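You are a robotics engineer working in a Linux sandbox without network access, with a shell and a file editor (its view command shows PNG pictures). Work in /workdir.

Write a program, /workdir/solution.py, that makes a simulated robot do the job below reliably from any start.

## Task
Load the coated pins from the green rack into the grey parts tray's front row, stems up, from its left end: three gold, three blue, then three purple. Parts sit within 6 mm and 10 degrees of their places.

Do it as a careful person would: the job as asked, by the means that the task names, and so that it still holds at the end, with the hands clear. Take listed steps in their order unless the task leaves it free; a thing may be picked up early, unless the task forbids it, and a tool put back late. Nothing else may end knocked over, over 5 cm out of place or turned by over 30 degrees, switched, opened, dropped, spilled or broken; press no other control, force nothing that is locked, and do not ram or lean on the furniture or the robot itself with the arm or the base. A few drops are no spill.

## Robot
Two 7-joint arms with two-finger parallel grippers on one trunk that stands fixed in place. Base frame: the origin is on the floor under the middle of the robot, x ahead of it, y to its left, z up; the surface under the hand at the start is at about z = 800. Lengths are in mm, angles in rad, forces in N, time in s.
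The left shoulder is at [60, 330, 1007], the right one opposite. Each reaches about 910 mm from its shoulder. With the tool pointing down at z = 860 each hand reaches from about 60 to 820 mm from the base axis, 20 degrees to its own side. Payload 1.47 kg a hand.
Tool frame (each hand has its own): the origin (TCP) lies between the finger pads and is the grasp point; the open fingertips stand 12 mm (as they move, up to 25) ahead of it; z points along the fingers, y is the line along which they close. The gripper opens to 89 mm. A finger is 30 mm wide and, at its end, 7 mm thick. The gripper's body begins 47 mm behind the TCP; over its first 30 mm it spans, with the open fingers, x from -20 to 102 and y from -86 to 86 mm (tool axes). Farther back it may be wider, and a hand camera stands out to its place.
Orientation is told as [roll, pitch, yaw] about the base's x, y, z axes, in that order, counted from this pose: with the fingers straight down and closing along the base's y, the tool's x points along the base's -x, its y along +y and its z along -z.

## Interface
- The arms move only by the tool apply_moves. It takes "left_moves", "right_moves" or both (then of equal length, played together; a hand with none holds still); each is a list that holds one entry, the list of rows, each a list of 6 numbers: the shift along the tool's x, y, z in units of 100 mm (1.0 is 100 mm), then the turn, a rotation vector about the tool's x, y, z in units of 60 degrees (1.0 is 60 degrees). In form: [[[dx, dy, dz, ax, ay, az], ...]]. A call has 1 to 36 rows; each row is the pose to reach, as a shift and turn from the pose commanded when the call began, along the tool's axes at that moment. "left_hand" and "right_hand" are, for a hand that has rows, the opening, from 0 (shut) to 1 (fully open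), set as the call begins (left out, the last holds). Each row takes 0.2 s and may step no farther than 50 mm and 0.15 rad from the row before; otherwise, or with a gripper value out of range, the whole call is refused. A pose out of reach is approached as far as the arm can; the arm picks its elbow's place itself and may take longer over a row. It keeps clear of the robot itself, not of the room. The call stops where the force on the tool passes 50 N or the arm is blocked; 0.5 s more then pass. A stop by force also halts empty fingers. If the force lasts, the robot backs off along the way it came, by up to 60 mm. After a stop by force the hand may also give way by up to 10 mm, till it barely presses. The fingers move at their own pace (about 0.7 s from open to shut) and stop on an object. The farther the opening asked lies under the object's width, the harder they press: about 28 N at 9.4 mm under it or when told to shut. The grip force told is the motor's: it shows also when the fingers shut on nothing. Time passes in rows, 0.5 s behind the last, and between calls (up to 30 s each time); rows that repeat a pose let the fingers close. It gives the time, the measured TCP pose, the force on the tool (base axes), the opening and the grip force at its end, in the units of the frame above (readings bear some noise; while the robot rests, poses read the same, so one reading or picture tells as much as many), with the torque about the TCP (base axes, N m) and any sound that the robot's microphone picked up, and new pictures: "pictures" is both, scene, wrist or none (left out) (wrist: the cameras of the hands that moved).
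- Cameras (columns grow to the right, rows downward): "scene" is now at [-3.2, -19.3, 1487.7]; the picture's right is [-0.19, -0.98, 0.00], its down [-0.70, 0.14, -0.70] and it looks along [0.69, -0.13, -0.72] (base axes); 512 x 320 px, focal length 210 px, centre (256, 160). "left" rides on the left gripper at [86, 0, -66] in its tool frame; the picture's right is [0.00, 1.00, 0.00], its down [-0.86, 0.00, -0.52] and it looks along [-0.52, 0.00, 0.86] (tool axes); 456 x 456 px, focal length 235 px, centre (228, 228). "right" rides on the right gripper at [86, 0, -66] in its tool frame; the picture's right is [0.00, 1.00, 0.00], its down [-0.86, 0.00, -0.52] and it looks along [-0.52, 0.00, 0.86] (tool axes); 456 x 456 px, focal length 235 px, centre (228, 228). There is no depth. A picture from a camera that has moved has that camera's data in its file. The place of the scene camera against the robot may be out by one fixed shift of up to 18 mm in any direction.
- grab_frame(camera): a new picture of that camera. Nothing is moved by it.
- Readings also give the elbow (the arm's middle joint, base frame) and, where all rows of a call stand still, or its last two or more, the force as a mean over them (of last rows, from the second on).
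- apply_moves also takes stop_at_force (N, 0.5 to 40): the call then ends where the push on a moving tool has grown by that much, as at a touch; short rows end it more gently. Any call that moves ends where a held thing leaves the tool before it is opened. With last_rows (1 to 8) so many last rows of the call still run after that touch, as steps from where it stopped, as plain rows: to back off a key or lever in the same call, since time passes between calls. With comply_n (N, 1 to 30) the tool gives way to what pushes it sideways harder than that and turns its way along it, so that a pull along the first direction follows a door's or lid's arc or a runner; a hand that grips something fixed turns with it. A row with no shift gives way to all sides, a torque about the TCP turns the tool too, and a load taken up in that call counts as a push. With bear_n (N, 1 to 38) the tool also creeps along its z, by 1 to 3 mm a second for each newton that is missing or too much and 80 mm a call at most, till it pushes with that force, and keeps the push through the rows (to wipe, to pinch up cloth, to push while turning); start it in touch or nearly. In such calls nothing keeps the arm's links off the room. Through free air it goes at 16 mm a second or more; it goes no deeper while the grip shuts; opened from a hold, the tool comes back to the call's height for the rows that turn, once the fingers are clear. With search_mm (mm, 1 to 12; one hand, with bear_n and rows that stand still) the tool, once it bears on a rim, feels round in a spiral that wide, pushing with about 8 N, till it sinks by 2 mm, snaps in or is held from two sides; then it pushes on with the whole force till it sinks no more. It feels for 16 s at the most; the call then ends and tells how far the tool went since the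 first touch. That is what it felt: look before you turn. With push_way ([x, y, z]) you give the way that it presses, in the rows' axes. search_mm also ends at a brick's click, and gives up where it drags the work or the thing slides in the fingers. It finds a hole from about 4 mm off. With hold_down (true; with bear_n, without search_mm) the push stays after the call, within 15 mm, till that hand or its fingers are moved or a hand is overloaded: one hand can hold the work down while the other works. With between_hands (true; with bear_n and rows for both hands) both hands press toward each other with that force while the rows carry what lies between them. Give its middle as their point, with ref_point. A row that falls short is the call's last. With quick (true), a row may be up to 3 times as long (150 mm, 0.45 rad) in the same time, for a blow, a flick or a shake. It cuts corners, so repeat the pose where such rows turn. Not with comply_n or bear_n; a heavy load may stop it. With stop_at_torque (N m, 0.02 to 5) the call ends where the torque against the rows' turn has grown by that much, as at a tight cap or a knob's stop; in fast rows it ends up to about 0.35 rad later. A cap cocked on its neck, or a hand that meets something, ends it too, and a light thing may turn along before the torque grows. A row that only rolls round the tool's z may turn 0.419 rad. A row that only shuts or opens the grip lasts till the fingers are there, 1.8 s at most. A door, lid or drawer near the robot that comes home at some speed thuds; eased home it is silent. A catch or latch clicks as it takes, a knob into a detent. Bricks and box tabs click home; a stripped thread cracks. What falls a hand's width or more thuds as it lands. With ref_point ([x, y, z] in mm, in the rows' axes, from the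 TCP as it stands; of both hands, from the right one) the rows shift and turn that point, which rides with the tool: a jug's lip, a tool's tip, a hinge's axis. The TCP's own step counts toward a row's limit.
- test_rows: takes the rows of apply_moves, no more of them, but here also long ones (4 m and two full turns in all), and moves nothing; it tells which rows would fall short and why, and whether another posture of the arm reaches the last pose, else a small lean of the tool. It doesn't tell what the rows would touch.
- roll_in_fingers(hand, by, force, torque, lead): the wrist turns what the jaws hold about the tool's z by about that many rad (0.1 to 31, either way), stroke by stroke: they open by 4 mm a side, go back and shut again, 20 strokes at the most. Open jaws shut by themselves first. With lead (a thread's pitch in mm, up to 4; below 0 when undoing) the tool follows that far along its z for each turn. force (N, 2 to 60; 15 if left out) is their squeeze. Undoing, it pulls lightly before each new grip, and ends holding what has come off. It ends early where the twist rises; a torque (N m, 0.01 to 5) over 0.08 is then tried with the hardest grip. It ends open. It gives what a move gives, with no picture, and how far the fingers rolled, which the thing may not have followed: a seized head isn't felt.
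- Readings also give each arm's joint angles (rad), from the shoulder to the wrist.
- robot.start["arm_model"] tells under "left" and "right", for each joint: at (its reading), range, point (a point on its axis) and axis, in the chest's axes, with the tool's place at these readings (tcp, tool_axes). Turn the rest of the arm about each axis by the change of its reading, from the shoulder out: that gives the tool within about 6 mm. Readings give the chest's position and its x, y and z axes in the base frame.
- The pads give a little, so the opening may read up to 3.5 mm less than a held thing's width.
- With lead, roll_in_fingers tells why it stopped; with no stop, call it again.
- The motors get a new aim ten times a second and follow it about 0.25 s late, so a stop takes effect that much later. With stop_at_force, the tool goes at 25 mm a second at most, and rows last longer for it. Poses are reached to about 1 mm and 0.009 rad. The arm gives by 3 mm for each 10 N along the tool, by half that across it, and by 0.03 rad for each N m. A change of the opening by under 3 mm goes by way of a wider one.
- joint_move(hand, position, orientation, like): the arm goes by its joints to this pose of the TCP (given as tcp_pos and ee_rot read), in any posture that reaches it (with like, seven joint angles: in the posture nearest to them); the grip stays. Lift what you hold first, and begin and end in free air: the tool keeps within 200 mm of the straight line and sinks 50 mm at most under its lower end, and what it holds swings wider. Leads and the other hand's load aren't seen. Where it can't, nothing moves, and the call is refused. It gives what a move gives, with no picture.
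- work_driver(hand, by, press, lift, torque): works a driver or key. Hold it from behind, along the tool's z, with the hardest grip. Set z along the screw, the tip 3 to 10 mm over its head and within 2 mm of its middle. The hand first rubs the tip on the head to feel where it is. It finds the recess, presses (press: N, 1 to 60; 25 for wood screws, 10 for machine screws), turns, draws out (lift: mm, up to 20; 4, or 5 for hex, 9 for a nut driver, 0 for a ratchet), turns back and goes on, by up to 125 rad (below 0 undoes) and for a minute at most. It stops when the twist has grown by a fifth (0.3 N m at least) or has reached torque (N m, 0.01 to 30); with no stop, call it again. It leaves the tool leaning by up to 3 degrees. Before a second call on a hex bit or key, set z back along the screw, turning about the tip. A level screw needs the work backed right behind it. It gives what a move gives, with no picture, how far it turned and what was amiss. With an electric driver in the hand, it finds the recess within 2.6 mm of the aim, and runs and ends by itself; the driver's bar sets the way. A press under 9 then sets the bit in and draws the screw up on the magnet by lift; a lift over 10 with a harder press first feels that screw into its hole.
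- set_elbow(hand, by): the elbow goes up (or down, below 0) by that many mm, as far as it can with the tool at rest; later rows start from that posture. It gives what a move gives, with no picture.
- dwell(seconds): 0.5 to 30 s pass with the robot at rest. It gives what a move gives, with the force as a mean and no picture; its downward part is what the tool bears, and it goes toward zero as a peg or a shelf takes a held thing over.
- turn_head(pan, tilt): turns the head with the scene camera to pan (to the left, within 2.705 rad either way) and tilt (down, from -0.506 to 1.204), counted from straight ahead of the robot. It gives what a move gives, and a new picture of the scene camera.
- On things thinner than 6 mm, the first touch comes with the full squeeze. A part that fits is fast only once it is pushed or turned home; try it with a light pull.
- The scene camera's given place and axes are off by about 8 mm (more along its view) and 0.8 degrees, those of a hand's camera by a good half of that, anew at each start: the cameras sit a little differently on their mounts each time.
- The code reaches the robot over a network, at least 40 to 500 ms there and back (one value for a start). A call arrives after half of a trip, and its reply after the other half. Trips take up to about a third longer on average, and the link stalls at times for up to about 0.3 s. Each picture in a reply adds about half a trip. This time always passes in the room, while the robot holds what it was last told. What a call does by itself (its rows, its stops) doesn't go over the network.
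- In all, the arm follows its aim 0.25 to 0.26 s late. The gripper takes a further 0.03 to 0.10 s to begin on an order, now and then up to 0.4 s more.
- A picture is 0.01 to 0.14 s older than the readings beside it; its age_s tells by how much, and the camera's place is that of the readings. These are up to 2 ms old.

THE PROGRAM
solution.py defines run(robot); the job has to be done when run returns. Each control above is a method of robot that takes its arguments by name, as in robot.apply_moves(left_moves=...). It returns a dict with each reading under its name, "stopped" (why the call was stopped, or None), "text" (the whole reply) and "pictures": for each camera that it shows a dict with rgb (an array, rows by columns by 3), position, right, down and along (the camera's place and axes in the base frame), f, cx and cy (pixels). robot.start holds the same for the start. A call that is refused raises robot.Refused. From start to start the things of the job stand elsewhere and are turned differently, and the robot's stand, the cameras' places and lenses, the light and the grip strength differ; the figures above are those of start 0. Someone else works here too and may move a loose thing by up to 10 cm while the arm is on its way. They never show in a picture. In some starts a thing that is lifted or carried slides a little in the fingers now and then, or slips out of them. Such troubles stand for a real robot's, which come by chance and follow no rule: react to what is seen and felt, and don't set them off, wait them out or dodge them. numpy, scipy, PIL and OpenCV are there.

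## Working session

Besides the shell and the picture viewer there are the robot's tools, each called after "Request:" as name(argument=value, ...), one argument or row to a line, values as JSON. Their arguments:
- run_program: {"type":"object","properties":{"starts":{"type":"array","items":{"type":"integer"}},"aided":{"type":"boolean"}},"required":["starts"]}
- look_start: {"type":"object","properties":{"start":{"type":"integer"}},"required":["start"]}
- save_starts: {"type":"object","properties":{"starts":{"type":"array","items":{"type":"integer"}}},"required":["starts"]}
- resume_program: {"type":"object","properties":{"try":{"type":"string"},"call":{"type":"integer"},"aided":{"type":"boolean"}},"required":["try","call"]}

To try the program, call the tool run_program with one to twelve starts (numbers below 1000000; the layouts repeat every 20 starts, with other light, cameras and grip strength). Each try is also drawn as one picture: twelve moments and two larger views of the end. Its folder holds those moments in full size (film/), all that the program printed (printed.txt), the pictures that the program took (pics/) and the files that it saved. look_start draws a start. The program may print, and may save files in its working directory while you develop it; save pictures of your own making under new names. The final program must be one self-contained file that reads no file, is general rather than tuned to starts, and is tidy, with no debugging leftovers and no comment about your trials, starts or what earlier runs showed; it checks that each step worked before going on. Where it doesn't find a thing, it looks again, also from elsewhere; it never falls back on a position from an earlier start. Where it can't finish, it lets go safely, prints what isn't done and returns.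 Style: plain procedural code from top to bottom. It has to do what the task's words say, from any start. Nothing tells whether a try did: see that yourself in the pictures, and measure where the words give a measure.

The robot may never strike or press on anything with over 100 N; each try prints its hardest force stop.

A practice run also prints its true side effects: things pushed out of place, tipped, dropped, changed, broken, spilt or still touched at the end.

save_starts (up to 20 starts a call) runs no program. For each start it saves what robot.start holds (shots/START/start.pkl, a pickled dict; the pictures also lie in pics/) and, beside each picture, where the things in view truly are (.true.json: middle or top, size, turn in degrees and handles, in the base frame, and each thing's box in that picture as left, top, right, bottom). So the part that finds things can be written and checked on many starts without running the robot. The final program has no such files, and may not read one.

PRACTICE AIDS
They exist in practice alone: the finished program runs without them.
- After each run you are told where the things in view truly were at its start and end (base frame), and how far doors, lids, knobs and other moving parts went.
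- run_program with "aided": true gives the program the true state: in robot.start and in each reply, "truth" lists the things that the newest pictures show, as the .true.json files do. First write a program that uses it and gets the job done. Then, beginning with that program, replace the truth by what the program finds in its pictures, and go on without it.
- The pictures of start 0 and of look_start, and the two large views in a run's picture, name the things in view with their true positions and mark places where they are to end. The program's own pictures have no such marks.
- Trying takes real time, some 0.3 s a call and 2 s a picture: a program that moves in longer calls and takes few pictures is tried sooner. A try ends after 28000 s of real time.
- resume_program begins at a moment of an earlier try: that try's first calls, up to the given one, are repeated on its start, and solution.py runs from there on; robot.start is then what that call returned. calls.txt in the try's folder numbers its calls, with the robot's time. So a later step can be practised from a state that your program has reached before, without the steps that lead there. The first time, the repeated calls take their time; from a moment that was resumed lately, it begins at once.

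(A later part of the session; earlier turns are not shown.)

```bash
cd /workdir; cat p2.py
```

```text
# ---------------------------------------------------------------- moving

def reach(hand, tcp, attitude):
    """How many mm the arm has to spare at this pose."""
    fingers = tool_axes(hand, attitude)[:, 2]
    wrist = tcp - 247 * fingers - [60, 330 * SIDE[hand], 1007]
    along = wrist @ fingers
    return 649 - np.hypot(along, np.linalg.norm(wrist - along * fingers) - 76)


def pose_now(job, hand):
    tcp, tool = tool_pose(job["reply"], hand)
    turn = SIDE[hand] * np.degrees(np.arctan2(-tool[0, 1], tool[1, 1]))
    turn = job["turn"][hand] + (turn - job["turn"][hand] + 180) % 360 - 180
    return tcp, np.array([turn, np.degrees(np.arctan2(tool[2, 0], -tool[2, 2]))])


def path_through(job, hand, stops, step, swing):
    """Poses from the present one through the stops, at most so many mm and degrees apart."""
    path = [pose_now(job, hand)]
    for tcp, attitude in stops:
        start, first = path[-1]
        count = max(1, int(np.ceil(max(np.linalg.norm(tcp - start) / step, np.linalg.norm(attitude - first) / swing))))
        path += [(start + (tcp - start) * k / count, first + (attitude - first) * k / count) for k in range(1, count + 1)]
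    return path[1:]


def rows_for(job, hand, path):
    here, tool = job["aim"][hand]
    rows = [np.r_[tool.T @ (tcp - here) / 100, Rotation.from_matrix(tool.T @ tool_axes(hand, attitude)).as_rotvec() * 3 / np.pi]
            for tcp, attitude in path]
    return {hand + "_moves": [np.array(rows).tolist()]}


def note_aim(job, hand, tcp, attitude):
    """Keeps track of the commanded pose, round which the reached poses scatter. A stop resets it."""
    here, tool = tool_pose(job["reply"], hand)
    aimed = tool_axes(hand, attitude)
    share = 1.0 if job["reply"]["stopped"] or np.linalg.norm(here - tcp) > 3.5 else 0.3
    turn = Rotation.from_matrix(tool @ aimed.T).as_rotvec()
    job["aim"][hand] = tcp + share * (here - tcp), Rotation.from_rotvec(share * turn).as_matrix() @ aimed


def move(job, hand, stops, opening=None, look=False, step=35, touch=None):
    """Goes through (tcp, attitude) stops. touch: the force that ends the move. True if it ran to its end."""
    path = path_through(job, hand, stops, step, 7)
    path.append(path[-1])
    options = {} if touch is None else {"stop_at_force": touch}
    if opening is not None:
        options[hand + "_hand"] = opening / FULL_OPENING
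    for part in np.array_split(np.arange(len(path)), (len(path) + 35) // 36):
        last = part[-1] == len(path) - 1
        rows = rows_for(job, hand, [path[k] for k in part])
        job["reply"] = job["robot"].apply_moves(pictures="wrist" if look and last else "none", **rows, **options)
        job["turn"][hand] = (path[part[0]][1][0] + path[part[-1]][1][0]) / 2
        job["turn"][hand] = pose_now(job, hand)[1][0]
        note_aim(job, hand, *path[part[-1]])
        if job["reply"]["stopped"]:
            return False
    return np.linalg.norm(pose_now(job, hand)[0] - path[-1][0]) < 12


def shift(job, hand, by, **options):
    tcp, attitude = pose_now(job, hand)
    return move(job, hand, [(tcp + by, attitude)], **options)


def route(job, start, goal):
    """Stops that lead up, across and down to the goal. The fingers, and a pin in them, pass over all
    pins; fingers that are near level pass higher, for the forearm's sake."""
    height = job["tray"][2] + (230 if max(abs(start[1][1]), abs(goal[1][1])) > STEEP else 125 if job["held"] else 90)
    return [(np.r_[tcp[:2], max(tcp[2], height)], attitude) for tcp, attitude in (start, goal)] + [goal]


def follow(job, hand, stops, opening=None, look=False):
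    """Goes along a route, and raises a low elbow before the hand comes down at its end."""
    if abs(stops[-1][1][1]) > STEEP or job["reply"][hand + "_elbow"][2] < 1100:
        if not move(job, hand, stops[:-1], opening):
            return False
        if job["reply"][hand + "_elbow"][2] < 1250:
            job["reply"] = job["robot"].set_elbow(hand=hand, by=1280 - job["reply"][hand + "_elbow"][2])
        stops = stops[-1:]
    return move(job, hand, stops, opening, look)


def travel(job, hand, tcp, attitude, **options):
    return follow(job, hand, route(job, pose_now(job, hand), (tcp, attitude)), **options)


def park(job, hand):
    """Takes the hand aside. A wrist that has flipped over is brought back to its posture at the start."""
    spot, posture = [300, 330 * SIDE[hand], 1120], job["robot"].start[hand + "_joint angles"]
    travel(job, hand, np.array(spot), (0, 0))
    if np.abs(np.subtract(job["reply"][hand + "_joint angles"], posture))[4:].max() > 1.8:
        job["reply"] = job["robot"].joint_move(hand=hand, position=spot, orientation=[0, 0, 0], like=posture)
        job["turn"][hand], job["aim"][hand] = 0.0, tool_pose(job["reply"], hand)


def current_view(job, hand):
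    if hand not in job["reply"]["pictures"]:
        job["reply"] = dict(job["reply"], pictures=job["robot"].grab_frame(camera=hand)["pictures"])
    floor, fixtures = floor_level(job), []
    for x, y, length, width, yaw, rounding, top in rack_columns(job) + tray_columns(job["tray"]):
        box = corners((length + rounding, -length - rounding), (width + rounding, -width - rounding), (floor + 18, top))
        fixtures.append(Rotation.from_euler("z", yaw).apply(box) + [x, y, 0])
    return make_view(job["reply"], hand, job["error"].get(hand, np.zeros(6)), floor, fixtures)


def look_from(job, hand, camera, attitude=OVERHEAD):
    """A view with the hand's camera at this place, or as near to it as the arm reaches with ease."""
    if job["held"] is None and (abs(pose_now(job, hand)[1][1]) > STEEP or job["reply"][hand + "_joint angles"][5] < 0):
        park(job, hand)
    tcp = camera - tool_axes(hand, attitude) @ CAMERA
    while reach(hand, tcp, attitude) < 25:
        tcp = tcp + 10 * unit(np.array([200, 200 * SIDE[hand], tcp[2]]) - tcp)
    travel(job, hand, tcp, attitude, look=True, opening=None if job["held"] else OPENING)
    return current_view(job, hand)


# ---------------------------------------------------------------- finding things

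def floor_level(job):
    return job["tray"][2] - TRAY_HEIGHT


def locate_tray(job, hand):
    """Looks for the tray, first over where it was last seen, then along the front of the bay."""
    error = job["error"].get(hand, np.zeros(6))
    spots = [on_tray(job["tray"], offset) + 250 * UP for offset in ((10, 70), (-10, 140))] if job["tray_seen"] else []
    spots += [np.array([x, y * SIDE[hand], 1130]) for x in (490, 580) for y in (20, -130, 200)]
    for spot in spots:
        tray = find_tray(look_from(job, hand, spot), error)
        if tray is not None:
            if job["tray_seen"] and hand in job["error"]:
                tray[2] = job["tray"][2]
            job["tray"], job["tray_seen"] = tray, True
            return True
    return False


def calibrate(job, hand):
    """Finds how the hand's camera really sits, and the tray's exact pose, from views of the bores."""
    for spot in ((50, 70), (70, 20)):
        tray, error, sights = job["tray"], np.zeros(6), []
        for attitude, height in (((180, 30), 240), ((180, 5), 175), ((135, 15), 180), ((90, 25), 185), ((50, 5), 175)):
            side = tool_axes(hand, attitude)[:, 0] * [1, 1, 0]
            view = mount(look_from(job, hand, on_tray(tray, spot) + height * UP + (30 - attitude[1]) * 2 * side, attitude), error)
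            lattice = find_lattice(view, tray[2])
            if lattice is None:
                continue
            centres, index = lattice
            index = index + np.round(np.median((centres - tray[:3]) @ tray_axes(tray).T / PITCH - index, axis=0))
            sights.append((view, index, project(view, centres)))
            tray, error, _ = solve_tray(sights, tray, np.zeros(6), 4.0)
        views = [mount(view, error) for view, _, _ in sights]
        tray = at_first_hole(views, tray) if len(views) >= 4 else None
        if tray is not None:
            sights = [(view, index, project(view, centres))
                      for view in views for index, centres, _ in [sight_holes(view, tray)]]
            tray, error, miss = solve_tray(sights, tray, error, 10.0)
            if miss < 0.6 and sum(len(index) >= 8 for _, index, _ in sights) >= 4:
                job["tray"], job["error"][hand] = tray, error
                return True
        locate_tray(job, hand)
    return False


def use_hand(job, hand):
    """Makes this the working hand, with the other one out of its way and its camera calibrated."""
    if hand != job["hand"]:
        park(job, job["hand"])
        job["hand"] = hand
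    return hand in job["error"] or calibrate(job, hand)


def seat_of(job, index):
    return hole_at(job["tray"], index) - DEPTH * UP


def survey(job, centre):
    """Looks round this point from three sides. Renews what is known of the pins that show there,
    unless they were seen from nearer by or the tray hides them."""
    def distance(pin):
        return np.linalg.norm((waist(pin) - centre)[:2])

    hand, floor = job["hand"], floor_level(job)
    centre = np.r_[centre[:2], floor]
    views = [look_from(job, hand, centre + offset) for offset in ((-35, 0, 240), (-95, 70, 235), (-95, -70, 235))]
    seated = [dict(colour=colour, foot=seat_of(job, (0, k)), axis=UP) for k, colour in enumerate(ORDER)]
    near, far = [], []
    for pin in job["pins"]:
        shows = distance(pin) < 30 or sum(coverage(view, pin) is not None for view in views) >= 2
        limit = 130 if place_of(job, pin) is not None else pin["range"] + 10
        (near if shows and distance(pin) < limit else far).append(pin)
    fixed = far + [pin for pin in seated if distance(pin) < 130]
    found = find_pins(views, floor, [(pin, 0.05) for pin in fixed] + [(pin, 1.0) for pin in near if stands(pin)])
    found = [dict(pin, range=distance(pin)) for pin in found if distance(pin) < 220
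             and all(np.linalg.norm(waist(pin) - waist(other)) > 12 for other in far)]
    hidden = [dict(pin, range=0.0) for pin in near if not stands(pin) and clearance(tray_columns(job["tray"]), line_of(pin)) < 0
              and all(other["colour"] != pin["colour"] or np.linalg.norm(waist(pin) - waist(other)) > 30 for other in found)]
    job["pins"] = far + found + hidden
    return views


def survey_rack(job):
    """Finds the green rack round the tray, then its pins and the racks' outlines."""
    floor = floor_level(job)
    for offset in ((40, -90), (40, -300), (-130, 60), (40, 260), (220, -150)):
        view = look_from(job, job["hand"], on_tray(job["tray"], offset) + 270 * UP)
        rack = find_block([view], "green", view["place"], 300, floor)
        if rack is None:
            continue
        if job["racks"] and np.hypot(*np.subtract(rack, job["racks"][0])[:2]) > 15:
            job["pins"] = [pin for pin in job["pins"] if place_of(job, pin) is not None]
        views = survey(job, np.array(rack[:2]))
        blocks = [find_block(views, key, rack, 200, floor) for key in ("green", "block")]
        if blocks[0] is not None:
            job["racks"] = [block for block in blocks if block is not None]
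            return True
    return False


def lacking(job):
    return [colour for colour in COLOURS if sum(pin["colour"] == colour for pin in job["pins"]) < ORDER.count(colour)]


def search(job, centre):
    """Looks here, and then all round the tray, till every pin is accounted for."""
    offsets = ((60, -120), (50, 90), (-130, 90), (-130, -120), (200, -120), (60, -300), (60, 260), (-270, 0), (-150, -330))
    spots = [on_tray(job["tray"], offset) for offset in offsets]
    for spot in [centre] + sorted(spots, key=lambda spot: np.linalg.norm(spot - centre)):
        survey(job, spot)
        for _ in range(3):
            doubtful = [pin for pin in job["pins"] if pin["range"] > (100 if stands(pin) else 45) and place_of(job, pin) is None]
            if doubtful:
                survey(job, waist(doubtful[0]))
        if not lacking(job):
            break


def place_of(job, pin):
    """The place in the front row that this pin rightly fills, or None."""
    for k, colour in enumerate(ORDER):
        off = pin["foot"] - seat_of(job, (0, k))
        if pin["colour"] == colour and np.hypot(*off[:2]) < 3 and abs(off[2]) < 4.5 and stands(pin):
            return k
    return None


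def in_rack(job, pin):
    return stands(pin) and clearance(rack_columns(job), pin["foot"][None]) < -5


def open_places(job):
    filled = {place_of(job, pin) for pin in job["pins"]}
    return [k for k in range(len(ORDER)) if k not in filled]


# ---------------------------------------------------------------- planning
# Obstacles are upright columns: x, y, half length, half width, yaw, rounding and top.

def tray_columns(tray):
    """The tray's plate, the steel pins in its rear rows and its two handles."""
    columns = [(*on_tray(tray, TRAY_MIDDLE)[:2], *TRAY_HALF, tray[3], 0, tray[2]),
               (*on_tray(tray, (222, 122))[:2], 39, 129, tray[3], 0, tray[2] + LENGTH - DEPTH)]
    for quarter in itertools.product((1, -1), (1, -1)):
        bends = on_tray(tray, TRAY_MIDDLE + HANDLE * quarter)[:, :2]
        for a, b, drop in zip(bends, bends[1:], (4, 4, 0)):
            columns.append((*(a + b) / 2, np.linalg.norm(b - a) / 2, 0, np.arctan2(*(b - a)[::-1]), 7, tray[2] - drop))
    return columns


def rack_columns(job):
    return [(*rack, 0, floor_level(job) + RACK_HEIGHT) for rack in job["racks"]]


def loose_columns(job, but):
    """The racks, and all pins but this one."""
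    columns = rack_columns(job)
    for pin in job["pins"]:
        if pin is not but:
            standing = abs(pin["axis"][2])
            for h in (0, NECK - 3, LENGTH) if standing > 0.99 else np.linspace(2, LENGTH - 1, 14):
                x, y, z = pin["foot"] + h * pin["axis"]
                radius = RADIUS if h < NECK else STEM
                columns.append((x, y, 0, 0, 0, radius, z + radius * np.sqrt(1 - min(standing, 1) ** 2)))
    return columns


def obstacles(job, but):
    bench = (*job["tray"][:2], 2000, 2000, 0, 0, floor_level(job))
    return np.array([bench] + tray_columns(job["tray"]) + loose_columns(job, but))


def clearance(columns, points, enough=5):
    """How far the points stay off the columns, told up to the distance that is enough."""
    x, y, length, width, yaw, rounding, top = np.asarray(columns).T
    dx, dy, above = points[:, :1] - x, points[:, 1:2] - y, points[:, 2:] - top
    i, k = np.nonzero((above < enough) & (dx**2 + dy**2 < (length + width + rounding + enough) ** 2))
    dx, dy, above, cos, sin = dx[i, k], dy[i, k], above[i, k], np.cos(yaw)[k], np.sin(yaw)[k]
    a, b = np.abs(dx * cos + dy * sin) - length[k], np.abs(dy * cos - dx * sin) - width[k]
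    beside = np.hypot(np.maximum(a, 0), np.maximum(b, 0)) + np.minimum(np.maximum(a, b), 0) - rounding[k]
    outside = np.hypot(np.maximum(beside, 0), np.maximum(above, 0))
    return (outside + np.minimum(np.maximum(beside, above), 0)).min(initial=enough)


@functools.lru_cache(maxsize=None)
def gripper_points(width, opening):
    """Points that fill the gripper while it shuts from this opening to this width, in the tool's frame."""
    boxes = [((-27, 27), (-60, 60), (-130, -45), 7), ((64, 106), (-18, 18), (-130, -45), 7),
             ((-50, -27), (-22, 22), (-145, -80), 7), ((-50, 50), (-50, 50), (-200, -130), 12),
             ((-65, 65), (-65, 65), (-300, -200), 22)]
    for s in (1, -1):
        boxes += [((-HALF_FINGER, HALF_FINGER), (s * width / 2, s * (opening / 2 + thick)), span, 3.5) for thick, span in FINGER]
    return np.concatenate([corners(*(np.linspace(a, b, int(abs(b - a) / step) + 2) for a, b in box))
                           for *box, step in boxes])


def pose_cost(job, hand, tcp, attitude, columns, shape):
    """How awkward this pose is, or None if the arm can't take it or the gripper would touch something."""
    tool = tool_axes(hand, attitude)
    wrist = tcp - 247 * tool[:, 2]
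    bearing = np.degrees(np.arctan2(SIDE[hand] * wrist[1] - 330, wrist[0] - 60))
    beside_tray = (wrist - job["tray"][:3]) @ tray_axes(job["tray"])[1]
    spare = min(reach(hand, tcp, attitude), reach(hand, np.r_[tcp[:2], job["tray"][2] + 125], attitude))
    if spare < 12 or not -10 < attitude[0] - bearing < 320 or not -480 < beside_tray < 300:
        return None
    points = shape @ tool.T + tcp
    points = points[points[:, 2] < columns[:, 6].max() + 5]
    if any(clearance(columns, points[::every]) < 0.2 for every in (41, 7, 1)):
        return None
    return 2 * (4 - clearance(columns, points + 4 * UP, 4)) + 0.3 * max(0, 30 - spare)


def grips(hand, pin):
    """Ways to hold a pin, with its foot and axis in the tool's frame. A fallen pin may also be taken
    with a narrower opening, or by its stem."""
    if abs(pin["axis"][2]) > 0.99:
        attitudes = itertools.product((180, 150, 210, 120, 90, 240), (0, 8, 15, 22, 30, 38))
    else:
        heading = SIDE[hand] * np.degrees(np.arctan2(-pin["axis"][1], -pin["axis"][0]))
        turns = [turn for turn in heading + np.arange(-360, 541, 180) if -75 < turn < 340]
        attitudes = itertools.product(turns, (-35, -30, -25, -17, -8, 0, 10, 20, 30, 37, 43))
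    bare_ends = [DEPTH + 2.5, 15, 11.5, 24, 28, 32] + ([] if stands(pin) else [17, 13, 4, -4, -12, -18, NECK + 1, NECK + 6])
    for attitude in attitudes:
        axis = unit(tool_axes(hand, attitude).T @ pin["axis"] * [1, 0, 1])
        normal = np.array([-axis[2], 0, axis[0]])
        for bare, beyond in itertools.product(bare_ends, (8, 6.5, 5, 4, 3, 2, 1, 0, -0.8, -1.5, -2.2, -3, -4, -5, -6)):
            foot = FINGERTIP * UP - beyond * np.sign(normal[2] + 0.5) * normal - (bare + HALF_FINGER * abs(axis[0])) * axis
            width, part = (2 * RADIUS, np.arange(0.5, SHOULDER)) if bare < NECK else (2 * STEM, np.arange(NECK, LENGTH))
            held = foot + np.outer(part, axis)
            hold = np.sum((np.abs(held[:, 0]) < HALF_FINGER - 1) & (held[:, 2] < PAD_END - 0.5))
            if hold >= 7:
                cost = max(0, 21 - hold) + 1.2 * np.clip(DEPTH + 2.5 - bare, 0, 10) + 15 * (bare > NECK)
                cost += 0.04 * abs(attitude[0] - 180) + 0.1 * abs(beyond)
                for extra, play in ((0, 8),) if stands(pin) else ((0, 8), (6, 4)):
                    yield dict(cost=cost + extra, hand=hand, attitude=attitude, foot=foot, axis=axis, width=width, opening=width + play)


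def apart(pin, points):
    """The distance between a pin's axis and these points, as seen from above."""
    return np.linalg.norm((line_of(pin)[:, None] - points)[..., :2], axis=2).min()


def holes_for(job, pin, place):
    """The free holes that this pin may go to, with their costs: its place and, for a fallen pin, spare
    holes from which it can be taken anew. With no place, holes out of the way."""
    if place is None:
        holes = [(0, (2, column)) for column in range(0, COLUMNS, 2)]
    else:
        spares = [(20 + 2 * row + k, (row, place + 2 + k)) for row in (0, 1) for k in (0, 1)]
        holes = [(0, (0, place))] + ([] if stands(pin) else spares)
    rooms = [(other, 2 * RADIUS + 1 if place is not None else 36 if stands(other) else CROWDED)
             for other in job["pins"] if other is not pin]
    return [(cost, hole) for cost, hole in holes if all(apart(other, hole_at(job["tray"], hole)) > room for other, room in rooms)]


def destinations(job, hand, held, holes, bench):
    """Where a pin held like this can go: (cost, hole, tcp, attitude). On the bench, it lies and has no hole."""
    foot, axis = held["foot"], held["axis"]
    lean = upright_lean(axis)
    bare = (FINGERTIP * UP - foot) @ axis - HALF_FINGER * abs(axis[0])
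    turns = (0, 20, -20) if lean < -20 else (90, 270, 180, 150, 210, 120) if lean < STEEP else (180, 160, 200, 135, 225, 90)
    if abs(lean) < STEEPEST and bare > 11:
        for (cost, hole), turn in itertools.product(holes, turns):
            attitude = (turn, lean)
            tcp = seat_of(job, hole) + max(0, DEPTH + 2 - bare) * UP - tool_axes(hand, attitude) @ foot
            extra = 8 * (turn == 270) + 8 * (lean < -20) + setback(job, hand, attitude, seat_of(job, hole))
            yield cost + extra, hole, tcp, attitude
    attitude = (180, lean - 90) if lean > 0 else (0, lean + 90)
    if bench and -50 < attitude[1] < 55:
        tool = tool_axes(hand, attitude)
        lowest = min((gripper_points(0, OPENING) @ tool.T)[:, 2].min(), (tool @ foot)[2] - RADIUS)
        for right in (-60, 40):
            tcp = on_tray(job["tray"], (-190, right)) - tool @ (foot + WAIST * axis)
            yield 50, None, np.r_[tcp[:2], floor_level(job) + 1 - lowest], attitude


def failures_at(job, spot):
    return [(hand, attitude) for hand, attitude, place in job["failed"] if np.linalg.norm(place - spot) < 4]


def setback(job, hand, attitude, spot):
    """The cost of trying again what has already failed at this spot."""
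    return 15 * sum(h == hand and np.abs(np.subtract(a, attitude)).max() < 8 for h, a in failures_at(job, spot))


def best_destination(job, hand, held, holes, bench, columns):
    best = None
    for cost, hole, tcp, attitude in destinations(job, hand, held, holes, bench):
        if best is None or cost < best["cost"]:
            extra = pose_cost(job, hand, tcp, attitude, columns, gripper_points(held["width"], OPENING))
            if extra is not None and (best is None or cost + extra < best["cost"]):
                best = dict(cost=cost + extra, hole=hole, tcp=tcp, attitude=attitude)
    return best


def in_reach(job, hand, poses):
    stops, start = [], pose_now(job, hand)
    for pose in poses:
        stops += route(job, start, pose)
        start = pose
    rows = rows_for(job, hand, path_through(job, hand, stops, 1000, 45))
    return "fall short" not in job["robot"].test_rows(**rows)["text"]


def can_slide(job, pin, stroke):
    """Whether a fallen pin can move like this without running into a rack, another pin or the tray's feet."""
    feet = on_tray(job["tray"], TRAY_MIDDLE + TRAY_FOOT * list(itertools.product((1, -1), (1, -1))))
    columns = loose_columns(job, pin) + [(x, y, 0, 0, 0, 11, z) for x, y, z in feet]
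    swept = np.concatenate([line_of(pin) + part * stroke for part in np.linspace(0.1, 1, 10)])
    return clearance(columns, swept) > clearance(columns, line_of(pin), 3) - 1.5


def ways_out(job, pin):
    """The shortest shifts after which a pin can rise: it may reach under the tray or a handle."""
    def free(stroke):
        line = line_of(pin) + stroke
        return clearance(tray_columns(job["tray"]), line[line[:, 2] < floor_level(job) + 18], 10) > (8 if stroke.any() else 3)

    if free(np.zeros(3)):
        return [np.zeros(3)]
    ways = [way for way in (pin["axis"], -pin["axis"]) if way[2] > -0.05]
    ways += [np.array([np.cos(angle), np.sin(angle), 0]) for angle in np.arange(24) * np.pi / 12]
    strokes = [next((length * way for length in range(5, 100, 5) if free(length * way)), None) for way in ways]
    strokes = [s for s in strokes if s is not None and can_slide(job, pin, s)]
    return sorted(strokes, key=lambda s: np.linalg.norm(s) + np.linalg.norm(np.cross(s, pin["axis"])))[:4]


def grip_plan(job, pin, place):
    """The best hand, grip and destination for bringing this pin to this place (None: out of the way), or None."""
    columns, holes, ways = obstacles(job, pin), holes_for(job, pin, place), ways_out(job, pin)
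    if not ways or (stands(pin) and not holes):
        return None
    options = [dict(grip, cost=grip["cost"] + OTHER_HAND * (hand != job["hand"])) for hand in SIDE for grip in grips(hand, pin)]
    plans = []
    for grip in sorted(options, key=lambda grip: grip["cost"]):
        if len(plans) > 12 or (plans and grip["cost"] > plans[0]["cost"] + 3):
            break
        hand, attitude, shape = grip["hand"], grip["attitude"], gripper_points(grip["width"], grip["opening"])
        tcp = pin["foot"] - tool_axes(hand, attitude) @ grip["foot"]
        extra = pose_cost(job, hand, tcp, attitude, columns, shape)
        if extra is None:
            continue
        out = next((way for way in ways if not way.any() or stroke_is_clear(job, hand, tcp, attitude, way, columns, shape)), None)
        goal = None if out is None else best_destination(job, hand, grip, holes, not stands(pin), columns)
        if goal is not None:
            extra += setback(job, hand, attitude, waist(pin)) + goal["cost"]
            plans.append(dict(grip, cost=grip["cost"] + extra, pin=pin, place=place, tcp=tcp, out=out, goal=goal))
            plans.sort(key=lambda plan: plan["cost"])
    for plan in plans:
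        if in_reach(job, plan["hand"], [(plan["tcp"], plan["attitude"]), (plan["goal"]["tcp"], plan["goal"]["attitude"])]):
            return plan
    return None


def stroke_is_clear(job, hand, tcp, attitude, stroke, columns, shape):
    return all(pose_cost(job, hand, tcp + part * stroke, attitude, columns, shape) is not None for part in (1, 0.5, 0.25, 0.75))


def presses(hand, pin):
    """Ways to set the shut fingertips on top of a lying pin: (cost, tcp, attitude, the spot that touches it)."""
    heading = SIDE[hand] * np.degrees(np.arctan2(pin["axis"][1], pin["axis"][0]))
    turns = [90, 180, 270] + [turn for turn in heading + np.arange(-90, 451, 90) if 45 < turn < 300]
    for attitude in itertools.product(turns, (0, 15, 30)):
        tool = tool_axes(hand, attitude)
        spots = corners((-HALF_FINGER,) if attitude[1] else (0, -5, 5, -10, 10), (0, -3, 3), (FINGERTIP,))
        for along, spot in itertools.product((21, 12, 30, 4, 38), spots):
            cost = 0.1 * abs(along - 21) + 0.4 * abs(spot[1]) + 0.1 * abs(spot[0]) + 0.3 * attitude[1] * abs(tool[:, 1] @ pin["axis"])
            yield cost, pin["foot"] + along * pin["axis"] + RADIUS * UP - tool @ spot, attitude, spot


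def drag_plan(job, pin):
    """The best way to drag a pin on the bench to where the fingers have room, or toward the robot, or None.
    Along itself the pin slides with the fingertips; across, it rolls half as far as they go."""
    def gain(shift):
        rooms = [clearance(columns[1:], pin["foot"] + shift + start * along + fingers, 15) for start in (-15, -5, 5, 15)]
        return max(rooms) + 0.3 * np.mean(rooms) - 0.06 * shift[0]

    if top_of(pin) > floor_level(job) + 2 * RADIUS:
        return None
    columns, shape = obstacles(job, pin), gripper_points(0, 0)
    along = unit(pin["axis"] * [1, 1, 0])
    across = np.cross(UP, along)
    fingers = corners(np.linspace(0, 2 * HALF_FINGER, 7), np.linspace(-21, 21, 7), (0,)) @ [along, across, UP]
    moves = [(gain(slide * along + roll * across) - 0.15 * abs(roll), slide * along, roll * across)
             for slide in (0, 25, -25, 50, -50, 80, -80) for roll in (0, 2, -2, 10, -10, 20, -20)]
    moves = [move for move in moves if move[0] > gain(np.zeros(3)) + 1.5 and can_slide(job, pin, move[1] + move[2])]
    options = [(cost + OTHER_HAND * (hand != job["hand"]) + setback(job, hand, attitude, waist(pin)) + extra, hand, tcp, attitude, spot)
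               for hand in (SIDE if moves else ()) for cost, tcp, attitude, spot in presses(hand, pin)
               for extra in [pose_cost(job, hand, tcp, attitude, columns, shape)] if extra is not None]
    options.sort(key=lambda option: option[0])
    for _, slide, roll in sorted(moves, key=lambda move: -move[0]):
        for _, hand, tcp, attitude, spot in options:
            stays_under = np.all(np.abs(spot - roll @ tool_axes(hand, attitude))[:2] < [15.5 if attitude[1] else 11, 4])
            stroke = slide + 2 * roll
            if (stays_under and (attitude[1] == 0 or np.linalg.norm(roll) < 3)
                    and stroke_is_clear(job, hand, tcp, attitude, stroke, columns, shape)
                    and in_reach(job, hand, [(tcp, attitude), (tcp + stroke, attitude)])):
                return dict(hand=hand, pin=pin, tcp=tcp, attitude=attitude, stroke=stroke, shift=slide + roll)
    return None


def plans_toward(job, place):
    """Plans (or None) that lead to filling this place, the most direct first: to bring a pin of its colour,
    strays before those in the rack; to drag one into the open; to clear away a pin that is in the way."""
    def in_row(pin):
        return place_of(job, pin) in range(place)

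    pins = [pin for pin in job["pins"] if pin["colour"] == ORDER[place]]
    if sum(stands(pin) for pin in pins) >= ORDER.count(ORDER[place]):
        pins = [pin for pin in pins if stands(pin)]
    pins = sorted((pin for pin in pins if not in_row(pin)), key=lambda pin: (in_rack(job, pin), pin["foot"][0]))
    stubborn = [len(failures_at(job, waist(pin))) >= 2 for pin in pins]
    yield from (grip_plan(job, pin, place) for pin, hard in zip(pins, stubborn) if not hard)
    yield from (drag_plan(job, pin) for pin in pins)
    for points in [line_of(pin)[2:9] for pin in pins if not stands(pin)] + [hole_at(job["tray"], (0, place))] * bool(pins):
        near = [pin for pin in job["pins"] if apart(pin, points) < CROWDED and all(pin is not own for own in pins)]
        near.sort(key=lambda pin: (in_row(pin), apart(pin, points)))
        yield from (grip_plan(job, pin, None) for pin in near if not in_row(pin) or points.ndim > 1)
    yield from (grip_plan(job, pin, place) for pin, hard in zip(pins, stubborn) if hard)


def next_plan(job):
    return next((plan for plan in plans_toward(job, open_places(job)[0]) if plan is not None), None)
```

```bash
cd /workdir; cat p3.py
```

```text
# ---------------------------------------------------------------- handling a pin

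def set_fingers(job, hand, opening):
    rows = {hand + "_moves": [[[0.0] * 6] * 2], hand + "_hand": opening / FULL_OPENING}
    job["reply"] = job["robot"].apply_moves(**rows)
    return job["reply"][hand + "_opening"]


def still_held(job, hand):
    if job["reply"][hand + "_opening"] < 2:
        job["held"] = None
    return job["held"] is not None


def held_pin(job, hand):
    tcp, tool = tool_pose(job["reply"], hand)
    held = job["held"]
    return dict(held, foot=tcp + tool @ held["foot"], axis=tool @ held["axis"])


def hold_as(job, hand, pin, width):
    tcp, tool = tool_pose(job["reply"], hand)
    job["held"] = dict(colour=pin["colour"], width=width, foot=tool.T @ (pin["foot"] - tcp) * [1, 0, 1],
                       axis=unit(tool.T @ pin["axis"] * [1, 0, 1]))


def pose_for(job, hand, foot, turn):
    """The pose that stands the held pin upright with its foot here."""
    attitude = (turn, upright_lean(job["held"]["axis"]))
    return foot - tool_axes(hand, attitude) @ job["held"]["foot"], attitude


def let_go(job, hand, opening=OPENING):
    set_fingers(job, hand, opening)
    job["held"] = None
    shift(job, hand, 50 * UP, step=12)


def take(job, plan):
    """Checks from close by that the pin is where it was seen, grips it and draws it up."""
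    hand, pin, attitude = plan["hand"], plan["pin"], plan["attitude"]
    if not travel(job, hand, plan["tcp"] + 55 * UP, attitude, opening=plan["opening"], look=True):
        return False
    view, = without([current_view(job, hand)], [other for other in job["pins"] if other is not pin])
    tool = tool_axes(hand, attitude)
    standing = abs(pin["axis"][2]) > 0.99
    seen = fit_pin(pin["views"] + [view], pin, [3, 3, 0.3, 0.02, 0.02] if standing else [3, 3, 3, 0.1, 3], tool[:, 1])
    cover = coverage(view, seen)
    if cover is not None and cover < 0.5:
        return False
    tcp = seen["foot"] - tool @ plan["foot"]
    move(job, hand, [(tcp + 55 * UP, attitude), (tcp - (0 if standing else 1) * UP, attitude)], step=5, touch=5)
    if pose_now(job, hand)[0][2] < tcp[2] + 3.5:
        hold_as(job, hand, seen, plan["width"])
        lift = [(pose_now(job, hand)[0] + plan["out"] + rise * UP, attitude) for rise in (1, 22)]
        if abs(set_fingers(job, hand, 0) - plan["width"]) < 2.5 and move(job, hand, lift, step=5, touch=15):
            job["pins"] = [other for other in job["pins"] if other is not pin]
            return True
    let_go(job, hand, plan["opening"])
    return False


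def drag(job, plan):
    """Presses the shut fingertips lightly on a lying pin and drags it. True if the stroke ran to its end."""
    hand, tcp, attitude = plan["hand"], plan["tcp"], plan["attitude"]
    done = False
    if travel(job, hand, tcp + 55 * UP, attitude, opening=0):
        touched = not move(job, hand, [(tcp - 4 * UP, attitude)], step=3, touch=3)
        if touched and pose_now(job, hand)[0][2] < tcp[2] + 3:
            start = np.r_[tcp[:2], pose_now(job, hand)[0][2] - 2]
            done = move(job, hand, [(start, attitude)]) and move(job, hand, [(start + plan["stroke"], attitude)], step=4, touch=10)
        shift(job, hand, 50 * UP, step=12)
    return done


def measure_slide(job, hand):
    """Looks at a pin that has slid down to its stem, against the empty part of the tray."""
    travel(job, hand, on_tray(job["tray"], (45, 50)) + 125 * UP, (180, pose_now(job, hand)[1][1]), look=True)
    if not still_held(job, hand):
        return
    view = current_view(job, hand)
    view = dict(view, free=np.ones_like(view["free"]), block=np.zeros_like(view["block"]))
    across = tool_pose(job["reply"], hand)[1][:, 1]
    fits = [fit_pin([view], held_pin(job, hand), [0.1, 0.5, 12, 6, 0.1], across, slide) for slide in (0, -12, -20, -28)]
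    hold_as(job, hand, max(fits, key=lambda fit: fit["match"]), job["reply"][hand + "_opening"])


def walled_in(job, hand):
    """Feels whether the held pin's foot is in a hole: lifted a little, it then can't move sideways."""
    shift(job, hand, 3 * UP)
    tcp, attitude = pose_now(job, hand)
    walls = []
    for side in (5, -5):
        if move(job, hand, [(tcp + side * tool_axes(hand, attitude)[:, 1], attitude)], step=0.8, touch=3):
            return False
        walls.append(pose_now(job, hand)[0])
    move(job, hand, [(np.mean(walls, 0), attitude)])
    return still_held(job, hand)


def carry_route(job, hand, goal):
    """A route that gets over the tray's empty rows first, and turns the hand there. Between rack and
    tray a fallen pin is hard to reach, and over the front row it could wedge among the others."""
    start = pose_now(job, hand)
    lifted, above, _ = route(job, start, goal)
    entry = np.r_[on_tray(job["tray"], (55, 15))[:2], above[0][2]]
    behind = above[0] + 35 * tray_axes(job["tray"])[0]
    between = [(entry, start[1])] if (start[0] - entry) @ tray_axes(job["tray"])[1] < -60 and start[0][0] > entry[0] - 100 else []
    between += [(behind, goal[1])] if np.linalg.norm((start[0] - goal[0])[:2]) > 70 else []
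    return [lifted] + [stop for stop in between if reach(hand, *stop) > 10] + [above, goal]


def carry_over(job, hand, hole, turn):
    """Carries the held pin to above this hole. Gives the hole's middle as seen from there, or None if
    the pin is gone or the tray can't be found."""
    for _ in range(3):
        stops = carry_route(job, hand, pose_for(job, hand, hole_at(job["tray"], hole) + 45 * UP, turn))
        arrived = follow(job, hand, stops, look=True)
        if not still_held(job, hand):
            return None
        if not arrived:
            continue
        index, centres, share = sight_holes(current_view(job, hand), job["tray"])
        if share is None:
            return hole_at(job["tray"], hole)
        off = np.median(centres - hole_at(job["tray"], index), axis=0) if share > 0.5 else None
        if off is not None and np.linalg.norm(off) < 1.5:
            return hole_at(job["tray"], hole) + off
        if not follow_tray(job):
            return None
    return None


def press_in(job, hand, force, feel_round):
    """Lets the held pin sink under a light push, then takes the push off. Meanwhile the hand gives way
    sideways, or feels round for the hole."""
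    way = tool_pose(job["reply"], hand)[1].T @ -UP
    options = {"search_mm": 4} if feel_round else {"comply_n": 1.5}
    rows = {hand + "_moves": [[[0.0] * 6] * (3 if feel_round else 16)]}
    job["reply"] = job["robot"].apply_moves(bear_n=force, push_way=way.tolist(), **rows, **options)
    tcp, tool = tool_pose(job["reply"], hand)
    job["aim"][hand] = tcp - GIVE * max(0, job["reply"][hand + "_wrist_force"][2]) * UP, tool
    shift(job, hand, 0 * UP)


def seat(job, hand, hole, turn):
    """Lowers the held pin into this hole. True once its foot is felt to be in."""
    middle = None
    for attempt, aside in enumerate((0, 0, 0, 4, -4, 8, -8)):
        if still_held(job, hand) and middle is None:
            middle = carry_over(job, hand, hole, turn)
        if not still_held(job, hand) or middle is None:
            return False
        if job["reply"][hand + "_opening"] < job["held"]["width"] - 1.5:
            measure_slide(job, hand)
            middle = None
            continue
        firm = job["held"]["width"] > 2 * RADIUS - 1.5
        target = middle + aside * tool_axes(hand, (turn, 0))[:, 0] + (5 if firm else 12) * UP
        tcp, attitude = pose_for(job, hand, target, turn)
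        move(job, hand, [(np.r_[tcp[:2], pose_now(job, hand)[0][2]], attitude), (tcp, attitude)], step=5, touch=4)
        if "blocked" in (job["reply"]["stopped"] or ""):
            return False
        if still_held(job, hand):
            press_in(job, hand, 10 if firm else 6, attempt > 0)
        if not still_held(job, hand):
            return False
        sunk = middle[2] - held_pin(job, hand)["foot"][2]
        if sunk > 8 and job["reply"][hand + "_opening"] > 2 * RADIUS - 1.5:
            return True
        if walled_in(job, hand):
            shift(job, hand, -4 * UP, step=2, touch=3)
            return still_held(job, hand)
        if job["held"] is not None and sunk < 0:
            job["held"]["foot"] = job["held"]["foot"] + sunk * job["held"]["axis"]
        shift(job, hand, 8 * UP)
    return False


def lay_down(job, hand):
    """Lays the held pin flat on the bench in front of the tray. Gives the spot."""
    goal = best_destination(job, hand, job["held"], [], True, obstacles(job, None))
    if goal is None:
        goal = dict(tcp=on_tray(job["tray"], (-190, 0)) - (TRAY_HEIGHT - FINGERTIP) * UP, attitude=(180, 0))
    travel(job, hand, goal["tcp"] + 50 * UP, goal["attitude"])
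    if still_held(job, hand):
        move(job, hand, [(goal["tcp"], goal["attitude"])], step=4, touch=3)
    spot = pose_now(job, hand)[0]
    let_go(job, hand)
    return spot


def put(job, plan):
    """Brings the held pin where the plan says. True if it is then seen in its place."""
    hand, hole, colour = plan["hand"], plan["goal"]["hole"], plan["pin"]["colour"]
    if hole is None or not seat(job, hand, hole, plan["goal"]["attitude"][0]):
        if hole is not None and job["held"] is not None:
            job["failed"].append((hand, plan["goal"]["attitude"], seat_of(job, hole)))
        job["spot"] = pose_now(job, hand)[0] if job["held"] is None else lay_down(job, hand)
        return False
    let_go(job, hand)
    job["spot"] = seat_of(job, hole)
    if hole != (0, plan["place"]):
        return False
    view = look_from(job, hand, job["spot"] + [-80, 0, 210])
    pin = fit_pin([view], dict(colour=colour, foot=job["spot"], axis=UP, range=0.0), [0.05, 0.05, 0.1, 0.02, 0.02])
    if pin["match"] < 0.6:
        return False
    job["pins"].append(pin)
    return True


# ---------------------------------------------------------------- the job

def follow_tray(job):
    """Finds the tray anew; the pins in their places go along with it."""
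    placed = [(pin, place_of(job, pin)) for pin in job["pins"]]
    found = locate_tray(job, job["hand"])
    for pin, place in placed:
        if place is not None:
            pin["foot"] = seat_of(job, (0, place))
    return found


def look_again(job):
    """Takes stock after something unforeseen: the tray, the rack, and any pin that is unaccounted for."""
    follow_tray(job)
    job["pins"] = [pin for pin in job["pins"] if stands(pin)]
    survey_rack(job)
    search(job, job["spot"])


def set_up(job):
    """Finds the tray, picks the hand that reaches the work best, calibrates it and finds the pins."""
    for hand in SIDE:
        park(job, hand)
    for hand in SIDE:
        if hand != job["hand"]:
            park(job, job["hand"])
            job["hand"] = hand
        if locate_tray(job, hand):
            break
    else:
        return "the tray was not found"
    work = [on_tray(job["tray"], offset) + 30 * UP for offset in ((0, 170), (150, -160))]
    hands = sorted(SIDE, key=lambda hand: -min(reach(hand, point, (180, 15)) for point in work))
    if not any(use_hand(job, hand) for hand in hands):
        return "no hand camera could be calibrated on the tray"
    if not survey_rack(job):
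        return "the green rack was not found"
    job["spot"] = np.r_[job["racks"][0][:2], floor_level(job)]
    if lacking(job):
        search(job, job["spot"])
    return None


def carry_out(job, plan):
    """True if a pin has been brought to its place. Otherwise job["spot"] tells where to look for it."""
    job["spot"] = waist(plan["pin"])
    if plan["hand"] != job["hand"]:
        use_hand(job, plan["hand"])
    elif not (drag if "stroke" in plan else take)(job, plan):
        job["failed"].append((plan["hand"], plan["attitude"], job["spot"]))
    elif "stroke" in plan:
        job["spot"] = job["spot"] + plan["shift"]
    else:
        return put(job, plan)
    return False


def row_is_complete(job):
    """Looks at the whole row once more."""
    follow_tray(job)
    job["spot"] = hole_at(job["tray"], (0, len(ORDER) // 2))
    survey(job, job["spot"])
    return not open_places(job)


def load_tray(job):
    """Fills the places from the left. Gives what went wrong, or None once the row is seen to be complete."""
    fruitless = 0
    for _ in range(40):
        if job["hand"] not in job["error"]:
            return "a hand camera could not be calibrated"
        plan = next_plan(job) if open_places(job) else None
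        if not open_places(job) and row_is_complete(job):
            return None
        fruitless = fruitless + 1 if plan is None else 0
        if fruitless > 2:
            return "no further pin could be found and gripped"
        if plan is None or not carry_out(job, plan):
            look_again(job)
    return "the attempts were used up"


def clear_hands(job):
    if job["held"] is not None:
        lay_down(job, job["hand"])
    park(job, job["hand"])


def run(robot):
    job = dict(robot=robot, reply=robot.start, hand="left", turn=dict(left=0.0, right=0.0), error={},
               aim={hand: tool_pose(robot.start, hand) for hand in SIDE},
               tray=np.array([0, 0, BENCH_LEVEL + TRAY_HEIGHT, 0]), tray_seen=False,
               racks=[], pins=[], held=None, spot=None, failed=[])
    try:
        trouble = set_up(job) or load_tray(job)
    except robot.Refused as refusal:
        trouble = f"a call was refused ({refusal})"
    try:
        clear_hands(job)
    except robot.Refused as refusal:
        print(f"The hand could not be taken aside ({refusal}).")
    if trouble is None:
        print("All nine pins are seen in their places.")
    else:
        print(f"Not done, as {trouble}. Still open, counted from the left:",
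              ", ".join(f"place {k + 1} ({ORDER[k]})" for k in open_places(job)) or "the last check")
```

```bash
cd /workdir; cat t_pl.py; echo ------; cat t_gap.py; echo -----; cat t_gap3.py; echo ----; cat devtail.py; echo -----; cat droptail.py; cat cfg.py; cat build.sh; cat lg.sh; cat sm.py
```

```text
import time,sys,numpy as np, main
from main import *
main.in_reach=lambda *a:True
RACK=[('gold',544,21),('gold',612,21),('gold',680,21),('blue',544,-13),('blue',578,21),('blue',646,21),('purple',578,-13),('purple',612,-13),('purple',646,-13)]
def mk(dx,dy,hand,placed,stray=None):
    tray=np.array([530.8+dx,-141.6+dy,840,np.radians(1)])
    job=dict(tray=tray,hand=hand,failed=[],racks=[(612+dx,4+dy,85,34.5,0),(615+dx,120+dy,38,63,0)],pins=[])
    for k,(col,x,y) in enumerate(RACK):
        if k<placed: job['pins'].append(dict(colour=col,foot=seat_of(job,(0,k)),axis=UP))
        elif k>placed or stray is None: job['pins'].append(dict(colour=col,foot=np.array([x+dx,y+dy,808.]),axis=UP))
    if stray:
        ax=unit(np.array(stray[1],float))
        job['pins'].append(dict(colour=ORDER[placed],foot=np.array(stray[0],float)+[dx,dy,0]-32.5*ax,axis=ax))
    return job
def fmt(p):
    if p is None: return None
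    return {k:(np.round(v,1).tolist() if k not in('hand','pin','goal','place') else (waist(v).round().tolist() if k=='pin' else (v['hole'],np.round(v['attitude']).tolist()) if k=='goal' else v)) for k,v in p.items() if k not in('axis',)}
LAY=[(0,0,'right'),(0,150,'left'),(50,50,'right'),(50,150,'left')]
if __name__=='__main__':
  for L in LAY:
    for k in range(9):
        job=mk(*L,k); t=time.process_time(); p=next_plan(job); print(round(time.process_time()-t,1),fmt(p))
------
from t_pl import *
C=[((341,-80,806),(1,0,0)),((546,-134,846),(-31,-95,0)),((590,-200,846),(1,0.3,0)),((590,-200,846),(-1,0.3,0)),((588,-238,846),(.4,.9,0)),((470,-60,806),(.4,.9,0)),((564,-72,806),(-86,-51,0)),((567,-56,816),(-47,80,38)),((560,-47,806),(-88,46,0)),((591,-38,806),(1,0.02,0)),((576,-38,806),(1,0.02,0)),((545,-88,806),(0.5,1,0)),((562,-88,806),(-1,1,0)),((524,-75,806),(1,1,0)),
((576,-52,818),(10,90,38)),((520,10,806),(0,1,0)),((509,-200,806),(0,1,0))]
L=LAY[int(sys.argv[1])]
for c in C:
    job=mk(*L,2,c); t=time.process_time(); p=next_plan(job); f=fmt(p)
    if f: f={k:v for k,v in f.items() if k not in('tcp','pin') and not (k=='out' and not any(v))}
    print(c,round(time.process_time()-t,1),' '.join(f'{k}={v}' for k,v in f.items()).replace(', ',',').replace('.0','') if f else None,flush=True)
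-----
from t_pl import *
c=eval(sys.argv[1])
job=mk(*LAY[0],2,c); pin=job['pins'][-1]; job['pins']=[pin]
columns=obstacles(job,pin); out=[]
for g in grips('right',pin):
    tool=tool_axes('right',g['attitude']); tcp=pin['foot']-tool@g['foot']; P=gripper_points(g['width'],g['opening'])@tool.T+tcp
    if clearance(columns[:1],P)<0.2: continue
    P=P[P[:,2]<850]
    out.append((round(clearance(columns[1:],P),1),np.round(g['attitude']).tolist(),g['opening'],g['foot'].round(1).tolist(),[round(clearance(columns[k:k+1],P),1) for k in range(1,len(columns)) if clearance(columns[k:k+1],P)<2],[k for k in range(1,len(columns)) if clearance(columns[k:k+1],P)<2]))
out.sort(reverse=True)
for o in out[:6]: print(o)
----


# ==== DEV ====
import pickle, time, traceback
_LOG = []
def _fmt(x):
    if isinstance(x, np.ndarray): return str(np.round(x, 1).tolist())
    if isinstance(x, (float, np.floating)): return str(round(float(x), 2))
    if isinstance(x, (tuple, list)): return '(' + ' '.join(_fmt(y) for y in x) + ')'
    if isinstance(x, dict): return '{' + ' '.join(k + '=' + _fmt(v) for k, v in x.items() if k not in ('views', 'robot', 'reply', 'told', 'grey', 'pin')) + '}' if 'grey' not in x else 'view'
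    return str(x)
def _say(*a):
    open('out.txt', 'a').write(' '.join(_fmt(x) for x in a) + '\n')
_STACK = []
class _Proxy:
    def __init__(s, robot): s.r = robot; s.start = robot.start; s.Refused = robot.Refused; s.n = 0; s.cmd = {h: tool_pose(robot.start, h) for h in SIDE}
    def __getattr__(s, name):
        f = getattr(s.r, name)
        def g(**k):
            r = f(**k); s.n += 1
            if name == 'test_rows':
                if 'short' in r['text']: _say(s.n, 'test', r['text'][:200])
                return r
            _LOG.append(dict(r, tag='/'.join(_STACK), n=s.n))
            if name == 'joint_move': _say(s.n, 'UNFLIP', r[k['hand'] + '_joint angles'], r['stopped']); s.cmd[k['hand']] = tool_pose(r, k['hand'])
            if name == 'set_elbow': _say(s.n, 'ELBOW', k, r[k['hand'] + '_elbow'], r[k['hand'] + '_tcp_pos'], r['stopped'])
            if name == 'apply_moves':
                h = 'left' if 'left_moves' in k else 'right'
                p, R = tool_pose(r, h)
                row = np.array(k[h + '_moves'][0][-1]); c, C = s.cmd[h]
                s.cmd[h] = (p, R) if r['stopped'] else (c + C @ row[:3] * 100, C @ Rotation.from_rotvec(row[3:] * np.pi / 3).as_matrix())
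                _LOG[-1]['cmd'] = s.cmd[h]; _LOG[-1]['args'] = k
                _say(s.n, '/'.join(_STACK[-2:]), h[0], 't', r['time_s'], p, 'F', np.array(r[h + '_wrist_force']), 'op', r[h + '_opening'], r[h + '_gripper_force'], (r['stopped'] or '')[:75], [k[:40] for k in r if 'reach' in k or 'sound' in k or 'hear' in k] or '')
            return r
        return g
def _wrap(name, show=None):
    f = globals()[name]
    def g(*a, **k):
        _STACK.append(name); t = time.process_time()
        try: r = f(*a, **k)
        finally: _STACK.pop()
        _say('  <', name, _fmt(r) if show is None else show(a, r), 'cpu', round(time.process_time() - t, 1))
        return r
    globals()[name] = g
def _pins(job): return ' '.join(p['colour'][0] + _fmt(p['foot'] + 32.5 * p['axis']) + ('' if p['axis'][2] > 0.9999 else _fmt(p['axis'] * 100)) + '%.2f' % p.get('match', 0) for p in job['pins'])
_wrap('locate_tray', lambda a, r: (r, a[0]['tray'][:3], np.degrees(a[0]['tray'][3])))
_wrap('calibrate', lambda a, r: (r, a[0]['tray'][:3], a[0]['error']))
_wrap('survey', lambda a, r: _pins(a[0]))
_wrap('survey_rack', lambda a, r: (r, a[0]['racks']))
_wrap('put', lambda a, r: (r, a[0]['pins'][-1].get('match', 0) if a[0]['pins'] else 0))
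_wrap('measure_slide', lambda a, r: a[0]['held'])
_wrap('take', lambda a, r: (r, a[0]['held']))
for _n in ('next_plan', 'drag', 'seat', 'walled_in', 'carry_over', 'lay_down', 'let_go', 'search', 'park'): _wrap(_n)
_run = run
def run(robot):
    try: _run(_Proxy(robot))
    except Exception: _say(traceback.format_exc()); raise
    finally: pickle.dump([robot.start] + _LOG, open('log.pkl', 'wb'))
-----

_carry = carry_over
_rng = []
_dropped = set()
def carry_over(job, hand, hole, turn):
    if not _rng: _rng.append(np.random.default_rng([SEED, int(job['robot'].start['pictures']['scene']['rgb'].sum())]))
    rng = _rng[0]
    place = open_places(job)[0]
    if place not in _dropped and hole == (0, place) and len(_dropped) < MAXDROPS and abs(upright_lean(job['held']['axis'])) < 45 and rng.random() < PDROP:
        _dropped.add(place)
        goal = pose_for(job, hand, hole_at(job["tray"], hole) + 45 * UP, turn)
        stops = carry_route(job, hand, goal)
        path = path_through(job, hand, stops, 35, 7)
        k = rng.integers(len(path))
        if GAP: k = int(np.argmin([abs((p - job['tray'][:3]) @ tray_axes(job['tray'])[1] + 85 + rng.normal(0, 8)) for p, _ in path]))
        move(job, hand, path[:k] + [(path[k][0] + np.r_[rng.normal(0, 4, 2), 0], path[k][1] + [0, rng.normal(0, 5)])])
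        _say('DROP at', held_pin(job, hand)['foot'], k, len(path))
        set_fingers(job, hand, 20); set_fingers(job, hand, 20); set_fingers(job, hand, 0)
        if not still_held(job, hand): return None
    return _carry(job, hand, hole, turn)
_next = next_plan
def next_plan(job):
    plan = _next(job)
    if plan is None:
        r = job['robot'].grab_frame(camera='scene')
        _say('TRUTH', [(t['centre'], t['tilt']) for t in r.get('truth', []) if t['name'] == 'coated pin' and t['tilt']])
        raise job['robot'].Refused('dev: no plan')
    return plan
SEED, MAXDROPS, PDROP, GAP = 2, 5, 0.6, False
cd /workdir; cat p1.py p2.py p3.py > main.py; cat main.py "$@" > solution.py; python3 -c "import solution"
# usage: lg.sh run from to   (call numbers)
awk -v a=$2 -v b=$3 '/^[0-9]/{n=$1} n>=a&&n<=b' $1/out.txt | grep -v "settle\|< let_go\|< park\|< carry_over \[" | sed 's/the force on the tool changed by as much as//; s/stopped in row/STOP/; s/(right hand)://; s/(left hand)://; s/ cpu [0-9.]*$//; s/, /,/g' | cut -c1-${4:-260}
import sys,re,glob,pickle,numpy as np
for run in sorted(glob.glob('runs/%s_*'%sys.argv[1]),key=lambda s:int(s.split('start')[1])):
    txt=open(run+'/out.txt').read().split('\n'); ev=[]; n=0
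    for i,l in enumerate(txt):
        m=re.match(r'(\d+) ',l)
        if m: n=int(m[1])
        if l.startswith('DROP'): ev.append('\n   %d %s'%(n,l.replace(', ',',')))
        elif 'left the tool' in l: ev.append('\n   %d SLIP %s'%(n,re.search(r'\[.*?\]',l)[0]))
        elif '< search' in l:
            s=[x for x in txt[:i] if '< survey ' in x][-1]
            ev.append(' '.join(re.findall(r'\w\[[^\]]*\]\[[^\]]*\][\d.]+',s)).replace(', ',',') or 'nostray')
        elif 'walled_in' in l and '<' in l: ev.append('w' if 'False' in l else 'W')
        elif '< take (False' in l: ev.append('takeX%d'%n)
        elif '< seat False' in l and 'None' not in txt[i-1]: ev.append('seatX%d'%n)
        elif '< put (False' in l and 'seat False' not in txt[i-1]: ev.append('putX%d'%n)
        elif '< next_plan None' in l: ev.append('NOPLAN%d'%n)
        elif '< drag' in l: ev.append('drag%d%s'%(n,'X' if 'False' in l else ''))
        elif '< next_plan' in l and 'place=None' in l: ev.append('clear%d'%n)
        elif '< next_plan' in l:
            m=re.search(r'cost=([\d.]+) hand=(\w).*?goal=.*?hole=(\(.*?\)|None)',l)
            if m and float(m[1])>12: ev.append('plan(%s,%s,%s)'%(m[1],m[2],m[3]))
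        elif '< measure' in l: ev.append('STEM%d'%n)
        elif '< lay_down' in l: ev.append('lay%d'%n)
        elif '< calibrate (False' in l or 'locate_tray (False' in l: ev.append('CALX%d'%n)
        elif 'UNFLIP' in l: ev.append('UNFLIP%d'%n)
        elif 'ELBOW' in l: ev.append('E')
        elif 'Error' in l: ev.append(l)
        elif 'stopped' in l and 'as much as' not in l and 'it sank' not in l: ev.append('STOP%d:%s'%(n,l.split('stopped')[1][20:70]))
    print(run[5:],n,' '.join(ev))
```

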